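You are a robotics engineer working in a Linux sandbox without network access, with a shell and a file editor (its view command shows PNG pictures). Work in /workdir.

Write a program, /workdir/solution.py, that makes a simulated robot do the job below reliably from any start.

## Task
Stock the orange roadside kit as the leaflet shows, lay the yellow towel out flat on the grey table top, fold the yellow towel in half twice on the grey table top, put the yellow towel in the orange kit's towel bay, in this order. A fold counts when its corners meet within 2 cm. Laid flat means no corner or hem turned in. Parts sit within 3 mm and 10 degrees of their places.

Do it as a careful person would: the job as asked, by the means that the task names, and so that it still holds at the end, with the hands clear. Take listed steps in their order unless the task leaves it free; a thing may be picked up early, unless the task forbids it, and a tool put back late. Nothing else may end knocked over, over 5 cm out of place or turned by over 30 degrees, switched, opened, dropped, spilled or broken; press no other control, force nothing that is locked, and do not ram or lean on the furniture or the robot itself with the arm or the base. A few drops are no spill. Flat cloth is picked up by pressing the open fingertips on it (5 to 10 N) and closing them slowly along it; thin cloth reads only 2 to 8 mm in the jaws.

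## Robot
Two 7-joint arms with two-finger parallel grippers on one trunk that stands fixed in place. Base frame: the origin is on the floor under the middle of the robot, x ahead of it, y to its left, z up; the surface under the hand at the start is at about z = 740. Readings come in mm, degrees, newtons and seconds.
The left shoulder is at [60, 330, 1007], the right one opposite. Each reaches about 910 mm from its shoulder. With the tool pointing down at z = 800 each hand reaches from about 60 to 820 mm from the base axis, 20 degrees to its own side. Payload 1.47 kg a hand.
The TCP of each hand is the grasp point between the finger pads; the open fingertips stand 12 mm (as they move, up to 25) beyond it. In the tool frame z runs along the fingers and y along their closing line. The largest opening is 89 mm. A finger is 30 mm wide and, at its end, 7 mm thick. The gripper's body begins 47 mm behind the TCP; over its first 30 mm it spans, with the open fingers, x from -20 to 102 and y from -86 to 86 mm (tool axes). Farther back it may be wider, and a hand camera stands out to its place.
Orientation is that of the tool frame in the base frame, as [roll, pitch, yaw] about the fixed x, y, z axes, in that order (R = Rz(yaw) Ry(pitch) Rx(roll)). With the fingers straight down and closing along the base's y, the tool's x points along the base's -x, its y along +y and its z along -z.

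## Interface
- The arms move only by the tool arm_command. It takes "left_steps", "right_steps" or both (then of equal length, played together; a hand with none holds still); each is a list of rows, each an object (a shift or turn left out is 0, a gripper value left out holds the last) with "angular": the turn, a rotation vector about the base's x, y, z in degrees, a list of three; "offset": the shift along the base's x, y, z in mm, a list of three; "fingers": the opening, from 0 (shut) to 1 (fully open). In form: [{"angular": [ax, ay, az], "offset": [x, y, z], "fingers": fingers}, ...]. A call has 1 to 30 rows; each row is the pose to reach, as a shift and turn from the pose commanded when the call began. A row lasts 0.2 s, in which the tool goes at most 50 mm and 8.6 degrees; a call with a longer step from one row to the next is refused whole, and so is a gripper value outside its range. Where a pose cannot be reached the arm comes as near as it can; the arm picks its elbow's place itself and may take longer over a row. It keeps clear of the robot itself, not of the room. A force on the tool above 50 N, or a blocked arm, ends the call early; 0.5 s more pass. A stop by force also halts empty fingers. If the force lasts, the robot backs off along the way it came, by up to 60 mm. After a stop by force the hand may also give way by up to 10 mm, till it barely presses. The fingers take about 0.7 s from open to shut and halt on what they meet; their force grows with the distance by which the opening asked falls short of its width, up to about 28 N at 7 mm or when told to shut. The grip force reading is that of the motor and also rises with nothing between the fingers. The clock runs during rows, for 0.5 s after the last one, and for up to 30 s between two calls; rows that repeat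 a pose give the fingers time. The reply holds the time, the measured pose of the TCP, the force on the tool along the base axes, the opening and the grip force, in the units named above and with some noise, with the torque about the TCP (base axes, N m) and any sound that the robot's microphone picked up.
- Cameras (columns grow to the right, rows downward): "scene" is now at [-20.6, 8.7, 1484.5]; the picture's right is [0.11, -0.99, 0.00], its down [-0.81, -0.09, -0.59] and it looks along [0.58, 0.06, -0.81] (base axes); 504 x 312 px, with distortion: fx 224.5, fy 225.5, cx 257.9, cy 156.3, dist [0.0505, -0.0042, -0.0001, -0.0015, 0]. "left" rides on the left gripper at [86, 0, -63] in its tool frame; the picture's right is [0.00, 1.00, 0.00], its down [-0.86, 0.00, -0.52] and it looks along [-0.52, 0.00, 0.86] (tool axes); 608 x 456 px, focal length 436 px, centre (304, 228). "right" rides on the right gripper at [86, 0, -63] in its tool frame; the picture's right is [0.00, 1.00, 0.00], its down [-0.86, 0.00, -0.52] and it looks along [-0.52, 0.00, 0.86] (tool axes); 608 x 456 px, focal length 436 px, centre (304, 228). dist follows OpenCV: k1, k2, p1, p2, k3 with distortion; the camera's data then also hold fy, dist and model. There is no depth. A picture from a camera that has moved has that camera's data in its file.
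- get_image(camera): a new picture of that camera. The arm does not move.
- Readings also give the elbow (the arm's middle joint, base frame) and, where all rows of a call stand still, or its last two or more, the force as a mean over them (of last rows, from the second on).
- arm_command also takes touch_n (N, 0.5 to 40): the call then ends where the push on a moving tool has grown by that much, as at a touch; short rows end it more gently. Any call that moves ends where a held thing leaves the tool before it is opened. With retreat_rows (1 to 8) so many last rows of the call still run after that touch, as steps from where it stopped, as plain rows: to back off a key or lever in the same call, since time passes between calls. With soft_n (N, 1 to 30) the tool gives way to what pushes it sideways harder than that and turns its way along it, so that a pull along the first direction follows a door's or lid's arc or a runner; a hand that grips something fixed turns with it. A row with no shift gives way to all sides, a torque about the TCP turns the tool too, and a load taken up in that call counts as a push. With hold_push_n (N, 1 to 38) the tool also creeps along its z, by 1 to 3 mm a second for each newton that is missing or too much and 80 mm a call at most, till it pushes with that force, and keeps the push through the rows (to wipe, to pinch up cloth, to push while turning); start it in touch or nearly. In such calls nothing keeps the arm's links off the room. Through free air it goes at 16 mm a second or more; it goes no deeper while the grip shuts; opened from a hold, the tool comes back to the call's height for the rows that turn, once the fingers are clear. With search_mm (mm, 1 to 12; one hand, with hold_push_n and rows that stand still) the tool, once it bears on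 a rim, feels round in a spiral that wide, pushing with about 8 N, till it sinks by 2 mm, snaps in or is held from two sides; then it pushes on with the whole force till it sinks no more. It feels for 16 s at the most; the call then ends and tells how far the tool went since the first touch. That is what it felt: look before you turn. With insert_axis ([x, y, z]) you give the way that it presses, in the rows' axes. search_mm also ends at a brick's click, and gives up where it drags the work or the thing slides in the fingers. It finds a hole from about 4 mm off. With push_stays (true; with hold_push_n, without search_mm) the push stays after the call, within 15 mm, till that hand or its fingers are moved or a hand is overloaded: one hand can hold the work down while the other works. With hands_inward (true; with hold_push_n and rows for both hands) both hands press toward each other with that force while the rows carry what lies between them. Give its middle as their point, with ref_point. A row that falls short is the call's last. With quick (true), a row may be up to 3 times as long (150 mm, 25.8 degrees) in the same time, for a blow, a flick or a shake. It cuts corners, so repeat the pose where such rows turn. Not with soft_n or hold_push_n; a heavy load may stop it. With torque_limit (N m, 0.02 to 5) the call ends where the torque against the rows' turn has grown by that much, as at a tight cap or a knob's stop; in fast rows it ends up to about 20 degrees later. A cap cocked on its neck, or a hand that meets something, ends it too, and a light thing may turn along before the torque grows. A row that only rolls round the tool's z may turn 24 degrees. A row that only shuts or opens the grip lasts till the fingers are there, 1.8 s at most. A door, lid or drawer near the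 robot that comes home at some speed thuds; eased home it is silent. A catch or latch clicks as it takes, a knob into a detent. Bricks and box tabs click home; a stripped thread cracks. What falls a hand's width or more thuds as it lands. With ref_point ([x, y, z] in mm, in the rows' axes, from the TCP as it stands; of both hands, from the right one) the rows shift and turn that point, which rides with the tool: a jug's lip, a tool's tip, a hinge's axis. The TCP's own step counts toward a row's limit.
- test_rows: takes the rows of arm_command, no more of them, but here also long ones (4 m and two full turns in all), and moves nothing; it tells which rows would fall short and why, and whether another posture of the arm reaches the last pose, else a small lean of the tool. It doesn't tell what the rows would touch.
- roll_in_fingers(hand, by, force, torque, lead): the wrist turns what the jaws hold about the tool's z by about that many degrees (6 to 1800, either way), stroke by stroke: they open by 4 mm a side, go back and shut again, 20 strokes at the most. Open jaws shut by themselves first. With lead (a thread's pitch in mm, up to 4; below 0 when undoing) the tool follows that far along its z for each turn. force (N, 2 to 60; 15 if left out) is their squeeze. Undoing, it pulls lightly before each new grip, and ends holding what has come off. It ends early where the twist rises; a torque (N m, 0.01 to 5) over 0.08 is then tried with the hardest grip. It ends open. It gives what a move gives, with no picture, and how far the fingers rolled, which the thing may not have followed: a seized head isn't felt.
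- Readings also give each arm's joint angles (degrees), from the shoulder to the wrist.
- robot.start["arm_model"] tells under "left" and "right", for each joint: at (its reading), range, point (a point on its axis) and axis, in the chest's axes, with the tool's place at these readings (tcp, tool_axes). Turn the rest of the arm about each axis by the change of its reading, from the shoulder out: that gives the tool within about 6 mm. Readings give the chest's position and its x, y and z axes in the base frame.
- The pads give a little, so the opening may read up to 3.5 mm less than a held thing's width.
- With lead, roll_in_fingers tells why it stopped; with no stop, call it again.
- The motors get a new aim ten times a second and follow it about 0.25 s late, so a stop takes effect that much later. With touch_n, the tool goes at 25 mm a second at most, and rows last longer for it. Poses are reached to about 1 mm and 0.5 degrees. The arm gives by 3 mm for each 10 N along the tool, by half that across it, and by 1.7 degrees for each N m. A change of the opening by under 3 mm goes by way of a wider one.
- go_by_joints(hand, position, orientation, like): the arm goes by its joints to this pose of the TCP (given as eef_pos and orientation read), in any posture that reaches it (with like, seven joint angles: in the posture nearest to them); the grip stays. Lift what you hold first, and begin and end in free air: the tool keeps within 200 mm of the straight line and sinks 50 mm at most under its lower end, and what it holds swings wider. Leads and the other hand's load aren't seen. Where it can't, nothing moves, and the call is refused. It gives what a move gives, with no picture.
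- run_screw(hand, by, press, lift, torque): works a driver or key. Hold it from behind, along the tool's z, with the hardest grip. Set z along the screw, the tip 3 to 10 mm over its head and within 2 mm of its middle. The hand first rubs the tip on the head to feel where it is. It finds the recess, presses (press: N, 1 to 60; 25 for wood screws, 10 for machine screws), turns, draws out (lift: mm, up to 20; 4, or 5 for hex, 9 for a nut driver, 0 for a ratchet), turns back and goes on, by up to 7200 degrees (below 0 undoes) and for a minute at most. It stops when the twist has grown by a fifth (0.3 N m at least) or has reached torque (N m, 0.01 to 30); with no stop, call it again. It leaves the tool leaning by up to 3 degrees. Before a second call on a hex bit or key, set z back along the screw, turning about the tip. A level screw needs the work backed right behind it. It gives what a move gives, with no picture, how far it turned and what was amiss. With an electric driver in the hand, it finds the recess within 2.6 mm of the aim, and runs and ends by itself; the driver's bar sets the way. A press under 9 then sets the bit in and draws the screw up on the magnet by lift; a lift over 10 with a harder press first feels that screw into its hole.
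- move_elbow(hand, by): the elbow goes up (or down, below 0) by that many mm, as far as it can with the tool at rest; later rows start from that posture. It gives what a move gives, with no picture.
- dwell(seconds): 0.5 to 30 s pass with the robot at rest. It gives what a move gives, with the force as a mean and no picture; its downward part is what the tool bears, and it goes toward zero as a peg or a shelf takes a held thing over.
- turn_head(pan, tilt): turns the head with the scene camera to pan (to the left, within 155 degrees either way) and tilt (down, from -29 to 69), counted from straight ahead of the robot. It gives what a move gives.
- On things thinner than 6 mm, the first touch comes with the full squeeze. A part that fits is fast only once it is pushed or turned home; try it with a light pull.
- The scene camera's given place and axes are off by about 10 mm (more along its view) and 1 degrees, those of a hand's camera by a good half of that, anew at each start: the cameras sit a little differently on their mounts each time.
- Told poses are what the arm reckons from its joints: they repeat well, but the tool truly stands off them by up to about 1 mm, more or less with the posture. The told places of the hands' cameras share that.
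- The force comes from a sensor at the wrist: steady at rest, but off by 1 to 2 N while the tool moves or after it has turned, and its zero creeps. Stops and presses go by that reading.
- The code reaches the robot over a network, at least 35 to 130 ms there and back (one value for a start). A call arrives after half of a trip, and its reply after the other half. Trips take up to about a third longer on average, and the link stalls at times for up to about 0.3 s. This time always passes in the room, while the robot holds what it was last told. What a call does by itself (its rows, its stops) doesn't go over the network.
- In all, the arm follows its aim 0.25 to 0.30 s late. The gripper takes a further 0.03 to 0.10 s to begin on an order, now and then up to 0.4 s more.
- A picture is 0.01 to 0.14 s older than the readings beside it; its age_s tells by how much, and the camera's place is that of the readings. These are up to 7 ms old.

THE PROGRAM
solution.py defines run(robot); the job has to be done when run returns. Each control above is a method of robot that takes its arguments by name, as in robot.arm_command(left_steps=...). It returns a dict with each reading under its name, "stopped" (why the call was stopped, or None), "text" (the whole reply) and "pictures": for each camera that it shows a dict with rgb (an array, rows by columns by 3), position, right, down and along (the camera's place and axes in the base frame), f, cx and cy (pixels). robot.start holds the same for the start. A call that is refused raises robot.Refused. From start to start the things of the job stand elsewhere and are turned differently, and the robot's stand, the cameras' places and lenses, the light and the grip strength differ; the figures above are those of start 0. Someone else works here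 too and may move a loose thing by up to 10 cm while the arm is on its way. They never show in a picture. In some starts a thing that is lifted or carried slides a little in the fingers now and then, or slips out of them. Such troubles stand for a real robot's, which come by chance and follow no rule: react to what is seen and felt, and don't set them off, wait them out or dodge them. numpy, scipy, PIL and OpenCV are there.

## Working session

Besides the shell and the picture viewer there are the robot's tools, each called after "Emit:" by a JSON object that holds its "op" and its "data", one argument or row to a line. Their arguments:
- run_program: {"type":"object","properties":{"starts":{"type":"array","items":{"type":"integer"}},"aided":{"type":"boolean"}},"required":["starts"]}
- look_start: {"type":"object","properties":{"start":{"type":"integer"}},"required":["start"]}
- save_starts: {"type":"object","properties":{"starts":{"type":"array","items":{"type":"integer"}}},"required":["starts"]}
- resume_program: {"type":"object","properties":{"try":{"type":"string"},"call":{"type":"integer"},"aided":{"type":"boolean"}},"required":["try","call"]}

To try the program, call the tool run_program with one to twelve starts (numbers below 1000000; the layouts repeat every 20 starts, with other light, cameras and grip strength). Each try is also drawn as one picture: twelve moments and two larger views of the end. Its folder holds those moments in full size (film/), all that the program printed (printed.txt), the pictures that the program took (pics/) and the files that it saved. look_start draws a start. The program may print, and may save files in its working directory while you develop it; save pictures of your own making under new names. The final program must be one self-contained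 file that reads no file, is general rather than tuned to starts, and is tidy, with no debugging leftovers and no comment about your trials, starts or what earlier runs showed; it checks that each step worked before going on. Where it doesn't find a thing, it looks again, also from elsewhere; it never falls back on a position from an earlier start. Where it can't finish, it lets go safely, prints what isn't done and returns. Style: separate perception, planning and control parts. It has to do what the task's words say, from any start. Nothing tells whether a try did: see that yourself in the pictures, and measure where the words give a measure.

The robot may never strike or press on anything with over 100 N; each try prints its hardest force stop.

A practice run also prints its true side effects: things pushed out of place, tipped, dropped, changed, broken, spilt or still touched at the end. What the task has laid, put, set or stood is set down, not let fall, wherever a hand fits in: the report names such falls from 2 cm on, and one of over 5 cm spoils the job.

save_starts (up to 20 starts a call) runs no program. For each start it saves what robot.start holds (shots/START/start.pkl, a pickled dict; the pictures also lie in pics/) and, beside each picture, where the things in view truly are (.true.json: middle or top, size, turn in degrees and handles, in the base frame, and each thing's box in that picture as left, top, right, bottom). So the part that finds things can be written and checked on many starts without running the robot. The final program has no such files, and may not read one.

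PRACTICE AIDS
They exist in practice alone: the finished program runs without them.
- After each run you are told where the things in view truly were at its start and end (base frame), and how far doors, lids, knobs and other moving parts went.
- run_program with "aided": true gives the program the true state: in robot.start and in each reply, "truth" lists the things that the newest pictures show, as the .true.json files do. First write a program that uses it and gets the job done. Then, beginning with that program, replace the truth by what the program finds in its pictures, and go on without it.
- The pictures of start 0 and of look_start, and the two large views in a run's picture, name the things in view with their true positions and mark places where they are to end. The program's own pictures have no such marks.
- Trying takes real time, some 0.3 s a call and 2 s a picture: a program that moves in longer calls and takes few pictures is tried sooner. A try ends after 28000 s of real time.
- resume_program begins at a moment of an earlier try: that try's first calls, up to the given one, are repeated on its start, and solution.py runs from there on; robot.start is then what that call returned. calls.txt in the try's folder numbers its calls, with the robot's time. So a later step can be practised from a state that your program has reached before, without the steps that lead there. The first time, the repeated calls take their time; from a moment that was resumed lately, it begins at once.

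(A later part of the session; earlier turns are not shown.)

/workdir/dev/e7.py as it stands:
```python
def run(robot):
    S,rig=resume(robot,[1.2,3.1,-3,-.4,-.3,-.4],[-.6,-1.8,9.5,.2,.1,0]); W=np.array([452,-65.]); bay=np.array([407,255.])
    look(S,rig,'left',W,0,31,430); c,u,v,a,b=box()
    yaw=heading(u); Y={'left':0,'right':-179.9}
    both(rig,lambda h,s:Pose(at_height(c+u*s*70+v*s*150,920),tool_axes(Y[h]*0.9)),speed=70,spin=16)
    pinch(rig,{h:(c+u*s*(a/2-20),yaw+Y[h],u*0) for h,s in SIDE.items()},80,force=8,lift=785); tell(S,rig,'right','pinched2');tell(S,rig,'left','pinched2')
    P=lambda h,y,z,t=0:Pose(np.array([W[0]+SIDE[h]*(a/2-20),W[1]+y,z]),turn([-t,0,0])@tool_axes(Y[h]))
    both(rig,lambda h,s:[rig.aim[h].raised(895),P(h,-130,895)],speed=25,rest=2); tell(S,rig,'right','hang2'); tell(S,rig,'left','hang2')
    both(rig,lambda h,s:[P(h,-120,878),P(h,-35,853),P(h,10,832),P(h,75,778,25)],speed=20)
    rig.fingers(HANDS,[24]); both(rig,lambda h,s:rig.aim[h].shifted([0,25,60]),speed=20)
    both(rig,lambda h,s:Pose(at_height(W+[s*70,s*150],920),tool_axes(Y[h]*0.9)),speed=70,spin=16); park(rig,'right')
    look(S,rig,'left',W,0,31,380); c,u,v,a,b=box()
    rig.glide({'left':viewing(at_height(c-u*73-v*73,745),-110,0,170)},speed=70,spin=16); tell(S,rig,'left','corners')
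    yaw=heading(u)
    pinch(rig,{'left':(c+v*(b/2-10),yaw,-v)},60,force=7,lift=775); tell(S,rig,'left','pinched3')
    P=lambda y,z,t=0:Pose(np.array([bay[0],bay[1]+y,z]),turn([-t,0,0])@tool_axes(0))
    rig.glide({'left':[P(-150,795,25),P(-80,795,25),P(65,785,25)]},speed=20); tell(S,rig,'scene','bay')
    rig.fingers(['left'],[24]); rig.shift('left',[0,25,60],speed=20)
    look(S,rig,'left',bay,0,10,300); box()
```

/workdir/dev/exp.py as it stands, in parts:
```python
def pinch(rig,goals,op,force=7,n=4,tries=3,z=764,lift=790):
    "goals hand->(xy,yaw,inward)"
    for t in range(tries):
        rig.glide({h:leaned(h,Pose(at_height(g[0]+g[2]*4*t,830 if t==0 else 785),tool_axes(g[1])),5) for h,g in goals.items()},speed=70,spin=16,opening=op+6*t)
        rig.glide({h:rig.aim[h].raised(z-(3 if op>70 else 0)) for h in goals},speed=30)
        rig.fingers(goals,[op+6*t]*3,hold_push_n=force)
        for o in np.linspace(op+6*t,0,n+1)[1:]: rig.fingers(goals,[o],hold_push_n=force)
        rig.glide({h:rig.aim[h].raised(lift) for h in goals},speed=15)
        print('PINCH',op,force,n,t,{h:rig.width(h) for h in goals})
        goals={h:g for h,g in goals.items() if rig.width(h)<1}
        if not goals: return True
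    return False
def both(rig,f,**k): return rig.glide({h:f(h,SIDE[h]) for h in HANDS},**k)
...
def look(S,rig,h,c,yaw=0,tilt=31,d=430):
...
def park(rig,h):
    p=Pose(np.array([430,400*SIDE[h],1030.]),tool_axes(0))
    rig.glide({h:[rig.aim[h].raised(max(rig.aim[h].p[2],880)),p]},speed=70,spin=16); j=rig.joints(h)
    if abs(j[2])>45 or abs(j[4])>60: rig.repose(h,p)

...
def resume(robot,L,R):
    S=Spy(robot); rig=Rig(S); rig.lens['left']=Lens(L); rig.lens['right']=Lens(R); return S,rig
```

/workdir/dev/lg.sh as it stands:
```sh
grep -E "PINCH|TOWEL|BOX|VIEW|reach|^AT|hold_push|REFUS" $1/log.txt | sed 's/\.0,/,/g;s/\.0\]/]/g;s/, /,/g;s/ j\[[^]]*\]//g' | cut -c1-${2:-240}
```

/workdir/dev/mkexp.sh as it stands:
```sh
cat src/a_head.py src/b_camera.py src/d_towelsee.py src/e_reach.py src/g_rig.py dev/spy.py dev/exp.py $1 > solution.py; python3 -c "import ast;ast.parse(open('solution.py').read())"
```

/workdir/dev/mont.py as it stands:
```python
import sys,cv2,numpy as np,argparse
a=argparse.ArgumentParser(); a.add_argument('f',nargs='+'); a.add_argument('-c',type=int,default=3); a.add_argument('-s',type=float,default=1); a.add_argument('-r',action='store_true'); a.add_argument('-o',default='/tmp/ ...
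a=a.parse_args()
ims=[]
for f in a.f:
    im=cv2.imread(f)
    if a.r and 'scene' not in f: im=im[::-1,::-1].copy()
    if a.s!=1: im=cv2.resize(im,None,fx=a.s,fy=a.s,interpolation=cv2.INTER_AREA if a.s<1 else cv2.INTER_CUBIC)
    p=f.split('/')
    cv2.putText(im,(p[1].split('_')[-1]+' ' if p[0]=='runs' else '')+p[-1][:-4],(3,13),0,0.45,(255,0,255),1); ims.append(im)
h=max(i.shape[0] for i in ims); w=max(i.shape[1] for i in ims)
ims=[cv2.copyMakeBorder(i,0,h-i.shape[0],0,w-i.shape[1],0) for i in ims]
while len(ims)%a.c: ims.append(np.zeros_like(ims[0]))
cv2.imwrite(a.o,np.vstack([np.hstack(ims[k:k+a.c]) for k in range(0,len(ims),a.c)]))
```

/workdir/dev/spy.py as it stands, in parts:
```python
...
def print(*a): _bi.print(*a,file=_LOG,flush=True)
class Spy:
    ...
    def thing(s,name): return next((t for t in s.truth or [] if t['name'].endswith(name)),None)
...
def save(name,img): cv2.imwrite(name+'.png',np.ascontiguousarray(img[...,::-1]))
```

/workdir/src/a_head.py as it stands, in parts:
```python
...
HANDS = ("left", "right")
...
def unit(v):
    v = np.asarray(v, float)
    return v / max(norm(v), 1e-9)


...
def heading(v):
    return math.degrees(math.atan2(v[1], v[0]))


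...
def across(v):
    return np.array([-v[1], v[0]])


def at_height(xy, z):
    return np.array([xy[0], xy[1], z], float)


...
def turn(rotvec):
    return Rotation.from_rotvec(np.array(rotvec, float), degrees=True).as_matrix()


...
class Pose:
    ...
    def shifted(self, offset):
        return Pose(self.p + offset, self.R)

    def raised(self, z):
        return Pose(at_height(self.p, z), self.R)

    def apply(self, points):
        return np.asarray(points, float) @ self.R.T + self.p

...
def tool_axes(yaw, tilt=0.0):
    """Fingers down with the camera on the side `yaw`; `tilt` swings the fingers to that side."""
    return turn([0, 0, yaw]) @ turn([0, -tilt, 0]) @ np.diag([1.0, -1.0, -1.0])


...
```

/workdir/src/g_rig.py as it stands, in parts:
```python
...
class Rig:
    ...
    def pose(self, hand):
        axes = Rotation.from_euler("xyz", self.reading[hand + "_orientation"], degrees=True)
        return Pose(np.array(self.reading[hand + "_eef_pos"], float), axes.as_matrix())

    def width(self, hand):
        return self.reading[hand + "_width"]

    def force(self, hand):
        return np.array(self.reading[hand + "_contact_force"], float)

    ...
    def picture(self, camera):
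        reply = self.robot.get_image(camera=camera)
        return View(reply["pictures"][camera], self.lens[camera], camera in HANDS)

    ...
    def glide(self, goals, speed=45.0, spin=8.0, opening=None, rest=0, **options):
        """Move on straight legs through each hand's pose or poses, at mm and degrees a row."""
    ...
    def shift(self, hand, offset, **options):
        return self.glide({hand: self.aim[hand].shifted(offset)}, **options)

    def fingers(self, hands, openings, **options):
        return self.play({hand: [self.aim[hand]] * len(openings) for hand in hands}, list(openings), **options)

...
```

Emit:
{"op": "resume_program", "data": {
  "try": "011_start10",
  "call": 70,
  "aided": true
}}

```text
start 10: the program ran to its end; ended at 203 s after 40 calls; force stops 0; side effects: none; picture: runs/017_start10/film.png
truly, at the start (base frame, mm): green grease pot middle [312.0, -256.0, 764.0], turned -8.0 degrees; red tape roll middle [522.0, -519.0, 749.0], turned 96.0 degrees; spare wheel bearing middle [620.0, -326.0, 756.0], turned -131.0 degrees; yellow paste bottle middle [604.0, -496.0, 774.0], turned 63.0 degrees; gold wheel nut middle [419.0, -475.0, 755.0], turned -121.0 degrees; gold wheel nut middle [431.0, -364.0, 764.0], turned -80.0 degrees; gold wheel nut middle [641.0, -217.0, 755.0], turned -47.0 degrees; blue penlight middle [371.0, -519.0, 778.0], turned 18.0 degrees; yellow towel middle [486.0, -63.0, 754.0], its own corners [[509.0, 43.0, 741.0], [605.0, -84.0, 741.0], [531.0, -170.0, 741.0], [427.0, -82.0, 741.0]], 38% lying open; grey table top top [620.0, -55.0, 740.0], turned -90.0 degrees; orange kit's towel bay top [407.0, 255.0, 744.0], turned -90.0 degrees; spares board middle [460.0, -355.0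, 744.0], turned -90.0 degrees; orange kit tray middle [472.0, 255.0, 750.0], turned -90.0 degrees; roadside kit leaflet middle [781.0, -172.0, 873.0], turned -89.0 degrees
truly, at the end (base frame, mm): green grease pot middle [312.0, -256.0, 764.0], turned -7.0 degrees; red tape roll middle [522.0, -519.0, 749.0], turned 96.0 degrees; spare wheel bearing middle [620.0, -326.0, 756.0], turned -131.0 degrees; yellow paste bottle middle [604.0, -496.0, 774.0], turned 63.0 degrees; gold wheel nut middle [419.0, -475.0, 755.0], turned -121.0 degrees; gold wheel nut middle [431.0, -364.0, 764.0], turned -80.0 degrees; gold wheel nut middle [641.0, -217.0, 755.0], turned -47.0 degrees; blue penlight middle [371.0, -519.0, 778.0], turned 18.0 degrees; yellow towel middle [382.0, 243.0, 752.0], its own corners [[331.0, 137.0, 767.0], [301.0, 244.0, 768.0], [305.0, 205.0, 764.0], [311.0, 179.0, 745.0]], 31% lying open; grey table top top [620.0, -55.0, 740.0], turned -90.0 degrees; orange kit's towel bay top [407.0, 255.0, 744.0], turned -90.0 degrees; orange kit tray middle [472.0, 255.0, 750.0], turned -90.0 degrees; spares board middle [460.0, -355.0, 744.0], turned -90.0 degrees
```

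```bash
cd /workdir; sh dev/lg.sh runs/017_start10 220 | grep -v hold_push; python3 dev/mont.py runs/017_start10/v{02,03,04,05,06,07,08,10}.png -c 4 -s 0.8
```

```text
TOWEL [[361,-212,741],[365,-202,743],[367,84,747],[365,83,746]] 0.51 766.0
VIEW 1 call 2
BOX 430 -64 -3.1 149 300 area 205.2
PINCH 80 8 4 0 {'left': 4.4,'right': 12.9}
AT pinched2 2 ([[359,-182,741],[364,-172,746],[365,54,743],[378,65,751]],0.41,779.0)
AT pinched2 3 ([[359,-182,741],[364,-172,746],[365,54,743],[378,65,751]],0.41,779.0)
  # 14 arm 162.4 91 l p[500.3,-185.7,894] F[5,-2.6,0.2] w4.4 M[0.19,0.4,0.2] o[-177.7,0.6,1.4] r p[393,-184.1,895.2] F[-5.8,3.5,3.4] w12.9 M[-0.33,-0.53,0.11] o[-177.7,1.2,-176.9]  {'left hand out of reach,approached as 
AT hang2 4 ([[401,-189,741],[381,-182,765],[389,-152,753],[414,-139,745]],0.12,891.0)
AT hang2 5 ([[401,-189,741],[384,-180,765],[389,-153,753],[413,-139,746]],0.12,891.0)
TOWEL [[436,-173,741],[377,-108,743],[384,-108,741],[419,-110,741]] 0.31 776.0
VIEW 6 call 23
BOX 459 -72 -0.2 163 200 area 158.5
AT corners 7 ([[436,-173,741],[377,-108,743],[384,-108,741],[419,-110,741]],0.31,776.0)
PINCH 60 7 4 0 {'left': 2.2}
AT pinched3 8 ([[433,-153,741],[371,-76,743],[384,-92,741],[419,-95,741]],0.28,795.0)
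AT bay 9 ([[332,137,767],[300,243,768],[306,204,764],[311,179,745]],0.28,802.0)
TOWEL [[331,137,767],[301,244,768],[305,205,764],[311,179,745]] 0.31 786.0
VIEW 10 call 40
BOX 367 228 -20.7 170 224 area 168.0
```

View /tmp/m.png

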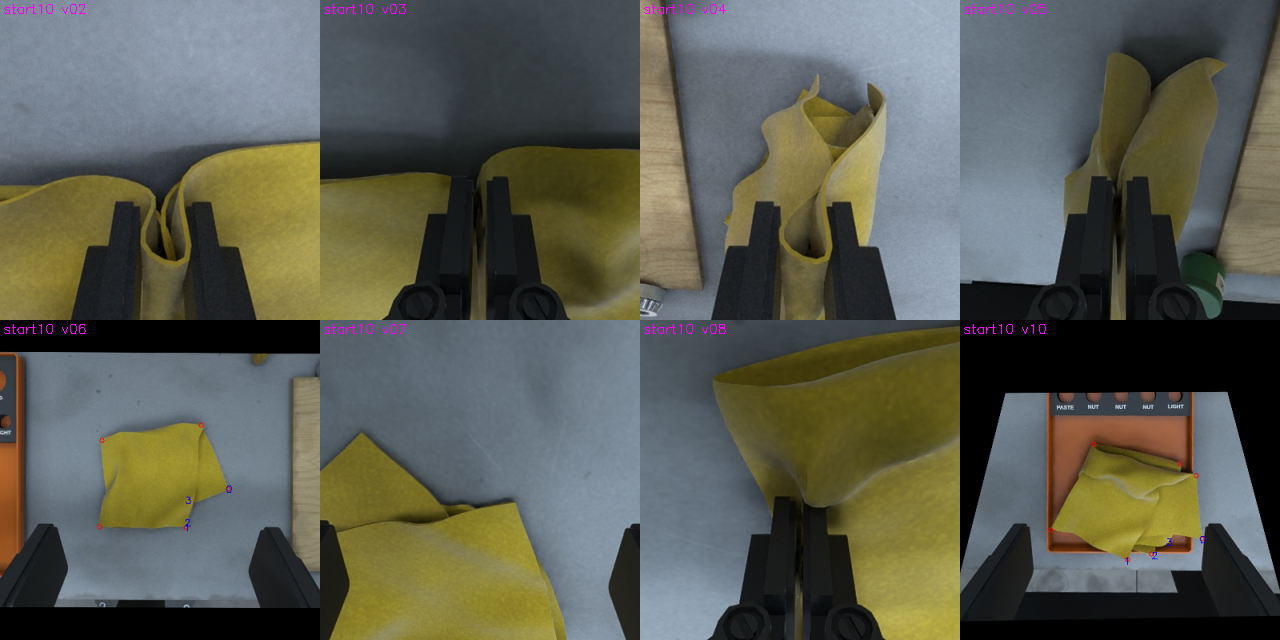

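```bash
cd /workdir && python3 - <<'E'
s=open('dev/exp.py').read()
s=s.replace("""        rig.glide({h:rig.aim[h].raised(lift) for h in goals},speed=15)
""","""        print('AT closed',{h:rig.width(h) for h in goals})
        for tl in(20,-20,30):
            J=[h for h in goals if rig.width(h)>jam]
            if not J: break
            A={h:rig.aim[h] for h in J}
            rig.fingers(J,[20]); rig.glide({h:Pose(A[h].p+25*A[h].R[:,2]-25*turn(A[h].R[:,0]*tl)@A[h].R[:,2]+[0,0,7],turn(A[h].R[:,0]*tl)@A[h].R) for h in J})
            rig.fingers(J,[0]); rig.glide({h:A[h].shifted([0,0,4]) for h in J}); print('AT unjam',tl,{h:rig.width(h) for h in goals})
        rig.glide({h:rig.aim[h].raised(lift) for h in goals},speed=15)
""").replace("lift=790):","lift=790,jam=99):")
open('dev/exp.py','w').write(s)
s=open('dev/e7.py').read()
s=s.replace("(a/2-20)","(a/2-{'left':8,'right':18}[h])").replace("},80,force=8","},80,jam=7,force=11")
s=s.replace("(c+v*(b/2-10),yaw,-v)},60","(c+v*(b/2-8),yaw+90,-v)},50").replace("bay[1]+y,z]),turn([-t,0,0])@tool_axes(0))","bay[1]+y,z]),tool_axes(90))").replace("P(65,785,25)","P(70,775,25)").replace("rig.fingers(['left'],[24]); rig.shift('left',[0,25,60]","rig.fingers(['left'],[50]); rig.shift('left',[0,0,60]")
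open('dev/e7.py','w').write(s)
E
sh dev/mkexp.sh dev/e7.py
```

```text
(no output)
```

Emit:
{"op": "resume_program", "data": {
  "try": "011_start10",
  "call": 70,
  "aided": true
}}

```text
start 10: the program ran to its end; ended at 214 s after 40 calls; force stops 0; side effects: none; picture: runs/018_start10/film.png
truly, at the start (base frame, mm): green grease pot middle [312.0, -256.0, 764.0], turned -8.0 degrees; red tape roll middle [522.0, -519.0, 749.0], turned 96.0 degrees; spare wheel bearing middle [620.0, -326.0, 756.0], turned -131.0 degrees; yellow paste bottle middle [604.0, -496.0, 774.0], turned 63.0 degrees; gold wheel nut middle [419.0, -475.0, 755.0], turned -121.0 degrees; gold wheel nut middle [431.0, -364.0, 764.0], turned -80.0 degrees; gold wheel nut middle [641.0, -217.0, 755.0], turned -47.0 degrees; blue penlight middle [371.0, -519.0, 778.0], turned 18.0 degrees; yellow towel middle [486.0, -63.0, 754.0], its own corners [[509.0, 43.0, 741.0], [605.0, -84.0, 741.0], [531.0, -170.0, 741.0], [427.0, -82.0, 741.0]], 38% lying open; grey table top top [620.0, -55.0, 740.0], turned -90.0 degrees; orange kit's towel bay top [407.0, 255.0, 744.0], turned -90.0 degrees; spares board middle [460.0, -355.0, 744.0], turned -90.0 degrees; orange kit tray middle [472.0, 255.0, 750.0], turned -90.0 degrees; roadside kit leaflet middle [781.0, -172.0, 873.0], turned -89.0 degrees
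truly, at the end (base frame, mm): green grease pot middle [312.0, -256.0, 764.0], turned -7.0 degrees; red tape roll middle [522.0, -519.0, 749.0], turned 96.0 degrees; spare wheel bearing middle [620.0, -326.0, 756.0], turned -131.0 degrees; yellow paste bottle middle [604.0, -496.0, 774.0], turned 63.0 degrees; gold wheel nut middle [419.0, -475.0, 755.0], turned -121.0 degrees; gold wheel nut middle [431.0, -364.0, 764.0], turned -80.0 degrees; gold wheel nut middle [641.0, -217.0, 755.0], turned -47.0 degrees; blue penlight middle [371.0, -519.0, 778.0], turned 18.0 degrees; yellow towel middle [446.0, -21.0, 745.0], its own corners [[434.0, -127.0, 741.0], [388.0, -88.0, 748.0], [385.0, -89.0, 741.0], [389.0, -98.0, 741.0]], 28% lying open; grey table top top [620.0, -55.0, 740.0], turned -90.0 degrees; orange kit's towel bay top [407.0, 255.0, 744.0], turned -90.0 degrees; orange kit tray middle [472.0, 255.0, 750.0], turned -90.0 degrees; spares board middle [460.0, -355.0, 744.0], turned -90.0 degrees
```

```bash
cd /workdir; sh dev/lg.sh runs/018_start10 220 | grep -v hold_push; python3 dev/mont.py runs/018_start10/v{02,03,04,05,06,07,08,10}.png -c 4 -s 0.7
```

```text
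TOWEL [[361,-212,741],[365,-202,743],[367,84,747],[365,83,746]] 0.51 766.0
VIEW 1 call 2
BOX 430 -64 -3.1 149 300 area 205.2
AT closed {'left': 4.4,'right': 4.4}
PINCH 80 11 4 0 {'left': 4.4,'right': 4.4}
AT pinched2 2 ([[374,-194,741],[369,-169,746],[364,43,748],[361,42,748]],0.39,789.0)
AT pinched2 3 ([[374,-194,741],[369,-169,746],[364,43,748],[361,42,748]],0.39,789.0)
AT hang2 4 ([[423,-221,741],[400,-206,764],[383,-184,759],[387,-184,757]],0.1,901.0)
AT hang2 5 ([[423,-221,741],[399,-201,765],[383,-178,759],[387,-178,758]],0.1,901.0)
TOWEL [[425,-148,741],[390,-112,747],[383,-103,741],[386,-114,741]] 0.29 770.0
VIEW 6 call 23
BOX 455 -48 10.1 156 184 area 153.5
AT corners 7 ([[425,-148,741],[390,-112,747],[383,-103,741],[386,-114,741]],0.29,770.0)
AT closed {'left': 3.7}
PINCH 50 7 4 0 {'left': 3.0}
AT pinched3 8 ([[430,-145,741],[388,-102,747],[385,-103,741],[388,-112,741]],0.26,767.0)
  # 35 arm 206.7 222 l p[428.5,54.5,776.8] F[11.1,-0.5,0.6] w3.0 M[0.08,1.67,-0.01] o[179.6,0.2,98.3]  {'left hand out of reach,approached as far as the arm can': 'row 2 (row 2: joint 7 at its end (1 is at the shoulder);
AT bay 9 ([[434,-126,741],[388,-86,747],[385,-88,741],[389,-97,741]],0.27,770.0)
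TOWEL [[434,-127,741],[388,-88,748],[385,-89,741],[389,-98,741]] 0.28 767.0
VIEW 10 call 40
BOX 391 50 14.4 50 16 area 23.3
```

View /tmp/m.png

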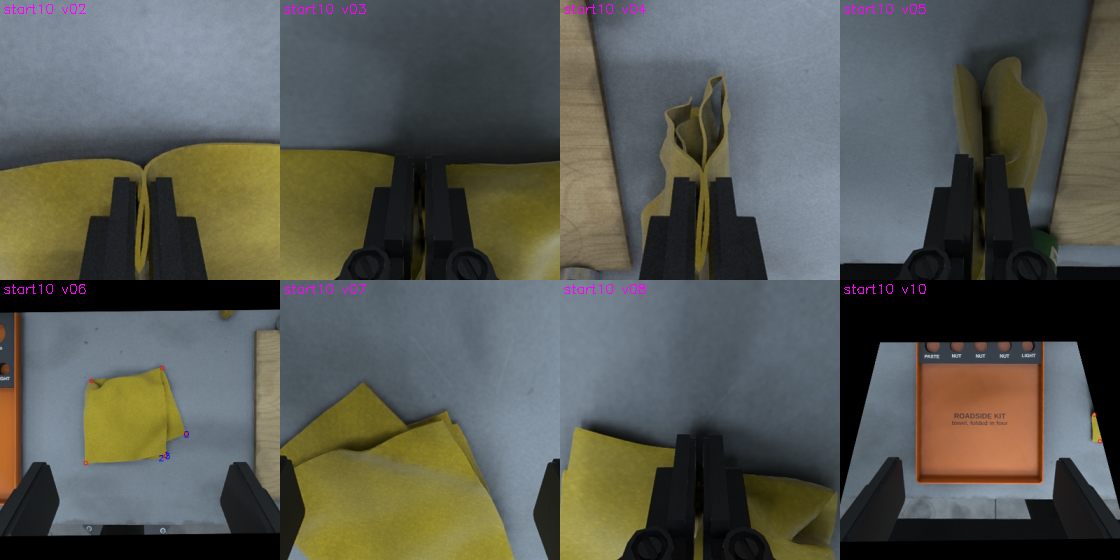

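```bash
cd /workdir && for r in 018 017; do sed 's/\.0,/,/g;s/\.0\]/]/g;s/, /,/g;s/ j\[[^]]*\]//g' runs/${r}_start10/log.txt | grep -E "# (4|5|6|7|8|9|10|11) " | cut -c1-200; done; sed 's/\.0,/,/g;s/\.0\]/]/g;s/, /,/g;s/ j\[[^]]*\]//g' runs/016_start10/log.txt | grep -E "# [0-9]+ arm" | sed -n 3,11p; grep "# 3[45] " runs/018_start10/log.txt | cut -c1-160
```

```text
  # 4 arm 148.5 9 l p[495.9,-67.5,830.1] F[-0.6,-0.3,0.5] w80.3 M[0.05,-0.08,-0.01] o[179.9,0.3,-3.1] r p[373.2,-61.5,830.4] F[0,0.3,3.3] w79.5 M[-0.06,-0.01,0] o[-179.9,-0.3,176.9]  
  # 5 arm 149.7 11 l p[496.2,-68.2,761.1] F[-0.6,-0.5,0.7] w80.3 M[0.07,-0.08,0.01] o[179.9,0.3,-3.2] r p[373.9,-61.9,761.7] F[-0.3,0.8,3.6] w79.5 M[-0.12,-0.06,0] o[-179.9,-0.3,176.7]  
  # 6 arm 151.6 17 l p[497.7,-70.6,759.5] F[-0.6,0,9.6] w73.6 M[0,0.1,0.01] o[179.5,-0.2,-3.2] r p[374.3,-61.3,758.9] F[-0.6,0.2,8.3] w80.3 M[-0.17,-0.05,-0.03] o[180,-0.2,176.7] hold_push_n=11  
  # 7 arm 154.1 26 l p[498.7,-70.3,760.9] F[-0.6,-0.4,12] w62.5 M[-0.05,0.02,0.01] o[179.3,0.1,-3.4] r p[375.9,-60.5,764.4] F[0.6,0.4,13.4] w58.5 M[-0.18,-0.05,0.02] o[179.7,0.1,177] hold_push_n=11  
  # 8 arm 155.5 31 l p[498.4,-71.1,764.8] F[-1,-0.8,14] w38.5 M[-0.04,0.04,0.01] o[179.1,-0.1,-3.5] r p[375.6,-60.3,767.1] F[1.5,0,11.8] w40.7 M[-0.12,-0.05,-0.01] o[179.8,0.1,176.9] hold_push_n=11  
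  # 9 arm 161.1 57 l p[498.4,-70.9,767] F[0,-0.6,11.1] w20.0 M[-0.05,0,0.02] o[179.4,0,-3.5] r p[375.5,-60.3,768.2] F[1.8,0.9,10.9] w18.9 M[-0.19,-0.07,0] o[179.5,0.4,176.7] hold_push_n=11  
  # 10 arm 166.7 83 l p[497.7,-69.2,766.8] F[-2,1.8,11.2] w4.4 M[0.09,0.09,-0.03] o[179.9,-0.2,-3.5] r p[375.6,-60.2,767.9] F[2.3,0.9,9] w4.4 M[-0.08,-0.08,0] o[179.4,0.3,176.7] hold_push_n=11  
  # 11 arm 167.7 88 l p[495.5,-67.5,778.5] F[-1.2,0,0.3] w4.4 M[0,-0.12,0.01] o[-179.9,-0.1,-3.4] r p[373.3,-62.5,780.3] F[-0.4,0.8,2.9] w4.4 M[-0.11,-0.12,0] o[179.7,-0.2,176.7]  
  # 4 arm 148.6 12 l p[488.6,-56.3,826.9] F[-1.2,19.9,0.8] w79.5 M[-1.65,-0.12,-1.11] o[178.2,0.1,-4.3] r p[377.2,-72.8,826.9] F[0.7,-19.3,2.8] w79.5 M[1.53,0.06,-1.13] o[178.1,-0.8,174.5]  
  # 5 arm 149.8 15 l p[487.6,-57,761] F[-0.5,18.2,1.3] w79.5 M[-1.49,-0.07,-0.99] o[178,0.3,-4.5] r p[376.5,-72.8,761.5] F[-0.2,-18,2.8] w79.5 M[1.44,0,-1.03] o[178,-0.9,174.3]  
  # 6 arm 151.0 21 l p[487.8,-56.5,758.7] F[-2.2,19.8,7.2] w80.3 M[-1.34,-0.02,-1.01] o[178.1,0.3,-4.5] r p[376.4,-72.8,759.4] F[-1,-19.3,7.4] w80.3 M[1.18,0.1,-1.14] o[178.2,-0.9,174.2] hold_push_n=8
  # 7 arm 152.6 29 l p[489.8,-56.8,763.4] F[-0.9,20.2,7.8] w59.2 M[-1.39,-0.12,-1.12] o[177.9,-0.2,-4.6] r p[378.4,-71.7,763] F[1.4,-18.5,7.4] w60.7 M[1.5,0.18,-1.08] o[177.6,-0.5,174.4] hold_push_n=8
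  # 8 arm 154.0 36 l p[489.7,-57.5,766.6] F[-0.7,19.8,8.7] w38.5 M[-1.54,0.06,-1.11] o[177.7,-0.3,-4.7] r p[378.6,-71.8,766.4] F[2,-18.4,9.4] w39.2 M[1.58,0.13,-1.11] o[177.3,-0.4,174.5] hold_push_n=8
  # 9 arm 155.4 44 l p[489.5,-58.1,768] F[-1.6,20.2,9.4] w19.2 M[-1.59,0.2,-1.08] o[177.7,0.2,-4.8] r p[378.2,-72.7,768.5] F[2.7,-20,6.6] w20.0 M[1.39,0.33,-1.11] o[177.8,-0.8,174.3] hold_push_n=8  
  # 10 arm 156.8 52 l p[488.7,-58.2,767.9] F[-1.1,18.8,6.9] w4.8 M[-1.67,0.37,-1.04] o[177.6,0.4,-4.8] r p[377.7,-72.6,768.3] F[0.5,-19.8,7.2] w13.3 M[1.37,0.12,-1.08] o[177.9,-0.8,174.3] hold_push_n=
  # 11 arm 158.3 61 l p[487.4,-57.2,781.3] F[-2.3,18,2] w4.4 M[-1.53,0.02,-0.97] o[177.9,0.5,-4.4] r p[376.7,-72.7,782] F[1.1,-17.6,1.4] w12.9 M[1.42,0.01,-1.02] o[177.9,-0.8,174.5]  
  # 3 arm 149.4 13 r p[382.4,-63.2,800.2] F[-0.3,0.5,3.2] w79.5 M[-0.07,-0.05,0] o[-179.9,-0.1,176.9]  
  # 4 arm 150.4 15 r p[382.6,-62.9,764.9] F[-0.3,0.9,3.4] w79.5 M[-0.13,-0.05,0] o[-179.9,-0.1,176.8]  
  # 5 arm 151.8 19 r p[382.4,-62.8,759.8] F[-0.2,0.7,3] w79.5 M[-0.1,-0.03,0] o[-179.9,-0.1,176.8] hold_push_n=8  
  # 7 arm 152.9 25 r p[384.2,-61.3,763.9] F[-0.2,0.4,11.9] w60.7 M[-0.1,0.03,0] o[179.8,0.2,176.8] hold_push_n=8  
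  # 9 arm 154.4 32 r p[384.4,-62.5,767.4] F[0.7,1.1,7.8] w39.2 M[-0.14,-0.08,0] o[179.8,0.1,176.9] hold_push_n=8  
  # 11 arm 156.0 40 r p[383.4,-62.4,768.3] F[0,1,8.2] w19.6 M[-0.11,0.03,0.01] o[179.7,0.2,176.8] hold_push_n=8  
  # 13 arm 157.3 48 r p[383.4,-62.7,768.2] F[0.3,1.3,6.7] w8.5 M[-0.1,-0.01,0] o[179.9,0,176.8] hold_push_n=8  
  # 15 arm 158.4 55 r p[383.2,-62.7,768] F[-0.4,1,8.4] w4.8 M[-0.11,0,0.01] o[179.8,0.1,176.8] hold_push_n=8  
  # 17 arm 159.3 61 r p[382.1,-63.6,773.9] F[-0.6,0.4,3] w4.8 M[-0.09,-0.1,0] o[-180,0,176.8]  
  # 34 get_image left
  # 35 arm 206.7 222 l p[428.5,54.5,776.8] F[11.1,-0.5,0.6] w3.0 M[0.08,1.67,-0.01] o[179.6,0.2,98.3] j[-37,96,95,124,-92,97,-175]  {'left hand out of reach, ap
```

```bash
cd /workdir && ls runs/016_start10/pics | head -8; ls runs/009_start10/pics | grep png | tail -n 9 | tr '\n' ' '; ls runs/018_start10/pics | grep png | tr '\n' ' '; python3 - <<'E'
import cv2,numpy as np
a=cv2.imread('/workdir/runs/009_start10/v10.png')[170:400,130:330]
b=cv2.imread('/workdir/runs/018_start10/v04.png')[80:310,110:310]
c=cv2.imread('/workdir/runs/010_start10/v04.png')[50:280,100:300]
cl=cv2.createCLAHE(3,(2,2))
cv2.imwrite('/tmp/m.png',cv2.resize(np.hstack([cl.apply(x[...,2]) for x in(a,b,c)]),None,fx=2.5,fy=2.5,interpolation=cv2.INTER_CUBIC))
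E
```

```text
099_right.json
099_right.png
101_right.json
101_right.png
103_right.json
103_right.png
105_right.json
105_right.png
081_scene.png 088_left.png 096_left.png 098_left.png 100_left.png 106_left.png 113_right.png 116_right.png 121_right.png 093_left.png 105_right.png 106_left.png 109_right.png 110_left.png 118_left.png 120_left.png 131_left.png 133_scene.png 137_left.png 
```

View /tmp/m.png

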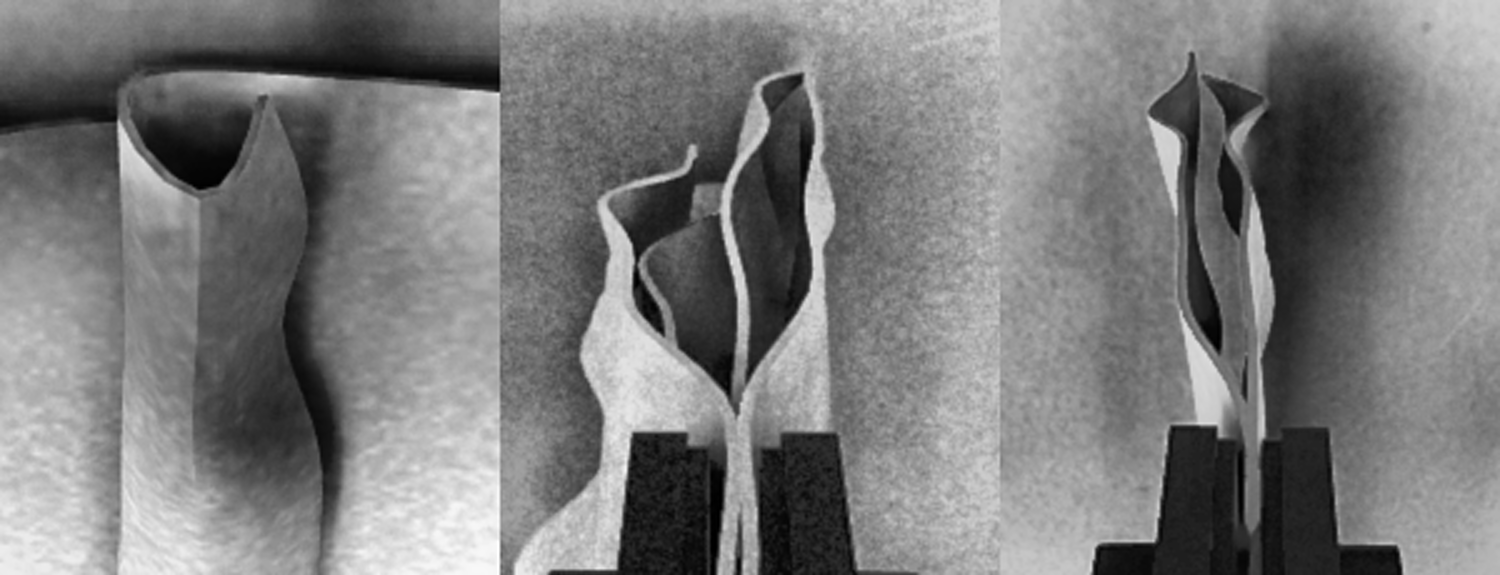

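```bash
cd /workdir
cat > dev/e6.py <<'E'
def run(robot):
    S,rig=resume(robot,[1.2,3.1,-3,-.4,-.3,-.4],[-.6,-1.8,9.5,.2,.1,0]); W=np.array([452,-65.]); h='right'
    park(rig,'left'); ims=[]
    def T(tag,a=None,keep=True):
        v=rig.picture(h); t=S.thing('towel'); b=np.array(t['own_corners'])
        if keep: ims.append(v.rgb[200:400,174:434])
        if a is not None: print('AT',tag,'w',rig.width(h),'z',rig.pose(h).p[2],'F',rig.force(h)[2],'top',t['top_z'],'dy',(b-a)[:,1])
        return b
    rig.glide({h:[Pose(np.array([400,-200,950.]),tool_axes(y)) for y in(90,170)]},speed=70,spin=16)
    b=T('',keep=False)
    for op,f in((40,11),(60,11),(74,11),(88,11),(50,11),(60,20)):
        v=unit((b[2]+b[3]-b[0]-b[1])[:2]); u=-across(v); c=(b[0]+b[3])[:2]/2; print('AT start',op,f,b[:,:2].tolist())
        rig.glide({h:Pose(at_height(c+u*22,790),tool_axes(heading(-u)))},speed=70,spin=16,opening=op)
        rig.glide({h:rig.aim[h].raised(764 if op<70 else 761 if op<80 else 756)},speed=30)
        rig.fingers([h],[op]*3,hold_push_n=f); a=b
        for o in(op*.75,op*.5,op*.25,0):
            rig.fingers([h],[o],hold_push_n=f); T(o,a if o in(0,op*.5) else None)
        rig.shift(h,[0,0,50],speed=12); T('up',a)
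        rig.shift(h,[0,0,-40],speed=15); rig.fingers([h],[50]); rig.glide({h:rig.aim[h].raised(815)},speed=30); b=T('',keep=False)
        G={'right':Pose(at_height(b[1,:2]+v*30+u*40,815),tool_axes(heading(-u))),'left':Pose(at_height(b[2,:2]-v*30+u*40,815),tool_axes(0))}
        rig.glide(G,speed=70,opening=20); both(rig,lambda h,s:G[h].raised(766)); rig.fingers(HANDS,[20]*2,hold_push_n=5)
        d=(300-(b[2]-b[1])[:2]@v)/2
        both(rig,lambda h,s:rig.aim[h].shifted(at_height(v*s*d,0)),speed=10,hold_push_n=5)
        both(rig,lambda h,s:[rig.aim[h].raised(815),rig.aim[h].raised(850).shifted([0,100*(s>0),0])]); b=T('',keep=False)
    save('strip',np.vstack([np.hstack(ims[k:k+6]) for k in range(0,36,6)]))
    park(rig,'right'); look(S,rig,'left',W,0,31,380)
E
sh dev/mkexp.sh dev/e6.py
```

```text
(no output)
```

Emit:
{"op": "resume_program", "data": {
  "try": "011_start10",
  "call": 70,
  "aided": true
}}

```text
start 10: the program crashed; ended at 287 s after 141 calls; force stops 4, the hardest at 64 N; side effects: none; picture: runs/019_start10/film.png
truly, at the start (base frame, mm): green grease pot middle [312.0, -256.0, 764.0], turned -8.0 degrees; red tape roll middle [522.0, -519.0, 749.0], turned 96.0 degrees; spare wheel bearing middle [620.0, -326.0, 756.0], turned -131.0 degrees; yellow paste bottle middle [604.0, -496.0, 774.0], turned 63.0 degrees; gold wheel nut middle [419.0, -475.0, 755.0], turned -121.0 degrees; gold wheel nut middle [431.0, -364.0, 764.0], turned -80.0 degrees; gold wheel nut middle [641.0, -217.0, 755.0], turned -47.0 degrees; blue penlight middle [371.0, -519.0, 778.0], turned 18.0 degrees; yellow towel middle [486.0, -63.0, 754.0], its own corners [[509.0, 43.0, 741.0], [605.0, -84.0, 741.0], [531.0, -170.0,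 741.0], [427.0, -82.0, 741.0]], 38% lying open; grey table top top [620.0, -55.0, 740.0], turned -90.0 degrees; orange kit's towel bay top [407.0, 255.0, 744.0], turned -90.0 degrees; spares board middle [460.0, -355.0, 744.0], turned -90.0 degrees; orange kit tray middle [472.0, 255.0, 750.0], turned -90.0 degrees; roadside kit leaflet middle [781.0, -172.0, 873.0], turned -89.0 degrees
truly, at the end (base frame, mm): green grease pot middle [312.0, -256.0, 764.0], turned -7.0 degrees; red tape roll middle [522.0, -519.0, 749.0], turned 96.0 degrees; gold wheel nut middle [419.0, -475.0, 755.0], turned -121.0 degrees; gold wheel nut middle [431.0, -364.0, 764.0], turned -80.0 degrees; gold wheel nut middle [641.0, -217.0, 755.0], turned -47.0 degrees; blue penlight middle [371.0, -519.0, 778.0], turned 18.0 degrees; yellow towel middle [380.0, -46.0, 743.0], its own corners [[348.0, -204.0, 741.0], [334.0, -203.0, 747.0], [276.0, 83.0, 742.0], [294.0, 89.0, 744.0]], 51% lying open; grey table top top [620.0, -55.0, 740.0], turned -90.0 degrees; spares board middle [460.0, -355.0, 744.0], turned -90.0 degrees; orange kit tray middle [472.0, 255.0, 750.0], turned -90.0 degrees; roadside kit leaflet middle [781.0, -172.0, 873.0], turned -89.0 degrees
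Traceback (most recent call last):
  File "solution.py", line 706, in run
    save('strip',np.vstack([np.hstack(ims[k:k+6]) for k in range(0,36,6)]))
                            ~~~~~~~~~^^^^^^^^^^^^
ValueError: need at least one array to concatenate
```

```bash
cd /workdir; grep -E "^AT|^TOW" runs/019_start10/log.txt | sed 's/\.0,/,/g;s/\.0\]/]/g;s/, /,/g'
```

```text
AT start 40 11 [[361,-212],[365,-202],[367,84],[365,83]]
AT 20.0 w 20.0 z 768.3 F 11.1 top 766.0 dy [10. 10. -2. -3.]
AT 0 w 1.5 z 767.6 F 10.9 top 765.0 dy [10.  9. -3. -4.]
AT up w 0.0 z 779.3 F 3.4 top 765.0 dy [ 6.  6. -2. -3.]
AT start 60 11 [[369,-217],[369,-208],[363,81],[359,79]]
AT 30.0 w 29.2 z 768.1 F 10.4 top 765.0 dy [ 19.  21. -15. -15.]
AT 0 w 5.9 z 767.9 F 11.0 top 777.0 dy [ 26.  31. -25. -26.]
AT up w 5.9 z 814.0 F 3.3 top 807.0 dy [ 37.  51. -45. -45.]
AT start 74 11 [[362,-215],[357,-204],[351,88],[347,83]]
AT 37.0 w 35.5 z 767.4 F 10.9 top 765.0 dy [ 24.  24. -21. -21.]
AT 0 w 13.7 z 768.1 F 11.5 top 764.0 dy [ 30.  37. -29. -29.]
AT up w 13.3 z 814.0 F 3.5 top 806.0 dy [ 24.  52. -44. -28.]
AT start 88 11 [[361,-215],[350,-206],[331,84],[337,83]]
AT 44.0 w 43.3 z 766.6 F 12.7 top 765.0 dy [ 26.  28. -26. -26.]
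AT 0 w 4.1 z 767.8 F 10.6 top 777.0 dy [ 41.  49. -54. -52.]
AT up w 4.1 z 814.2 F 3.1 top 823.0 dy [ 49.  58. -76. -73.]
AT start 50 11 [[360,-222],[347,-214],[308,74],[310,70]]
AT 25.0 w 23.7 z 768.1 F 10.7 top 780.0 dy [ 15.  18. -13. -13.]
AT 0 w 3.3 z 768.0 F 10.9 top 790.0 dy [ 22.  37. -28. -16.]
AT up w 3.0 z 815.5 F 3.3 top 808.0 dy [ 21.  59. -48. -15.]
AT start 60 20 [[355,-206],[342,-204],[285,80],[305,88]]
AT 30.0 w 27.4 z 767.7 F 19.9 top 764.0 dy [ 24.  26. -19. -17.]
AT 0 w 5.5 z 767.6 F 20.5 top 766.0 dy [ 29.  32. -28. -25.]
AT up w 5.2 z 809.8 F 3.5 top 805.0 dy [ 33.  36. -44. -42.]
```

View /workdir/runs/019_start10/strip.png

```text
The path /workdir/runs/019_start10/strip.png does not exist. Please provide a valid path.
```

```bash
cd /workdir && grep stopped runs/019_start10/log.txt | cut -c1-330 | head -3; python3 - <<'E'
import cv2,numpy as np,glob
f=sorted(glob.glob('/workdir/runs/019_start10/pics/*_right.png')); print(len(f))
f=f[1:]
cv2.imwrite('/tmp/m.png',np.vstack([np.hstack([cv2.imread(x)[200:400,174:434] for x in f[k*7:k*7+6]]) for k in range(len(f)//7)]))
E
```

```text
  # 15 arm 158.5 53 r p[384.2,-66.6,779.3] F[-0.5,0.9,3.4] w0.0 M[-0.15,-0.09,-0.01] o[179.7,-0.2,179.2] j[64,11,-24,139,10,30,-147] stopped in row 3 (right hand): the held thing left the tool; the commanded pose is now the measured one 
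  # 17 arm 159.9 59 r p[390.3,-60.5,768.0] F[0.2,1.6,3.8] w0.0 M[-0.23,0.02,0.0] o[178.9,-0.2,179.2] j[61,14,-21,138,13,28,-150] stopped in row 3 (right hand): the force on the tool passed its limit at 64 N (the readings are from after the {'stops so far': '1, the hardest at 64 N'}
  # 45 arm 190.6 166 l p[389.6,25.6,769.2] F[-0.4,0.0,0.7] w20.0 M[0.0,-0.06,0.0] o[-179.9,-0.1,0.0] j[33,16,8,133,-5,30,46] r p[393.2,-146.7,768.6] F[0.0,1.2,5.1] w20.0 M[-0.09,0.02,0.0] o[-179.5,-0.3,-178.6] j[52,7,-22,147,6,26,-156] stopped in row 2 (right hand): the force on the tool passed its limit at 50 N (the readings ar
43
```

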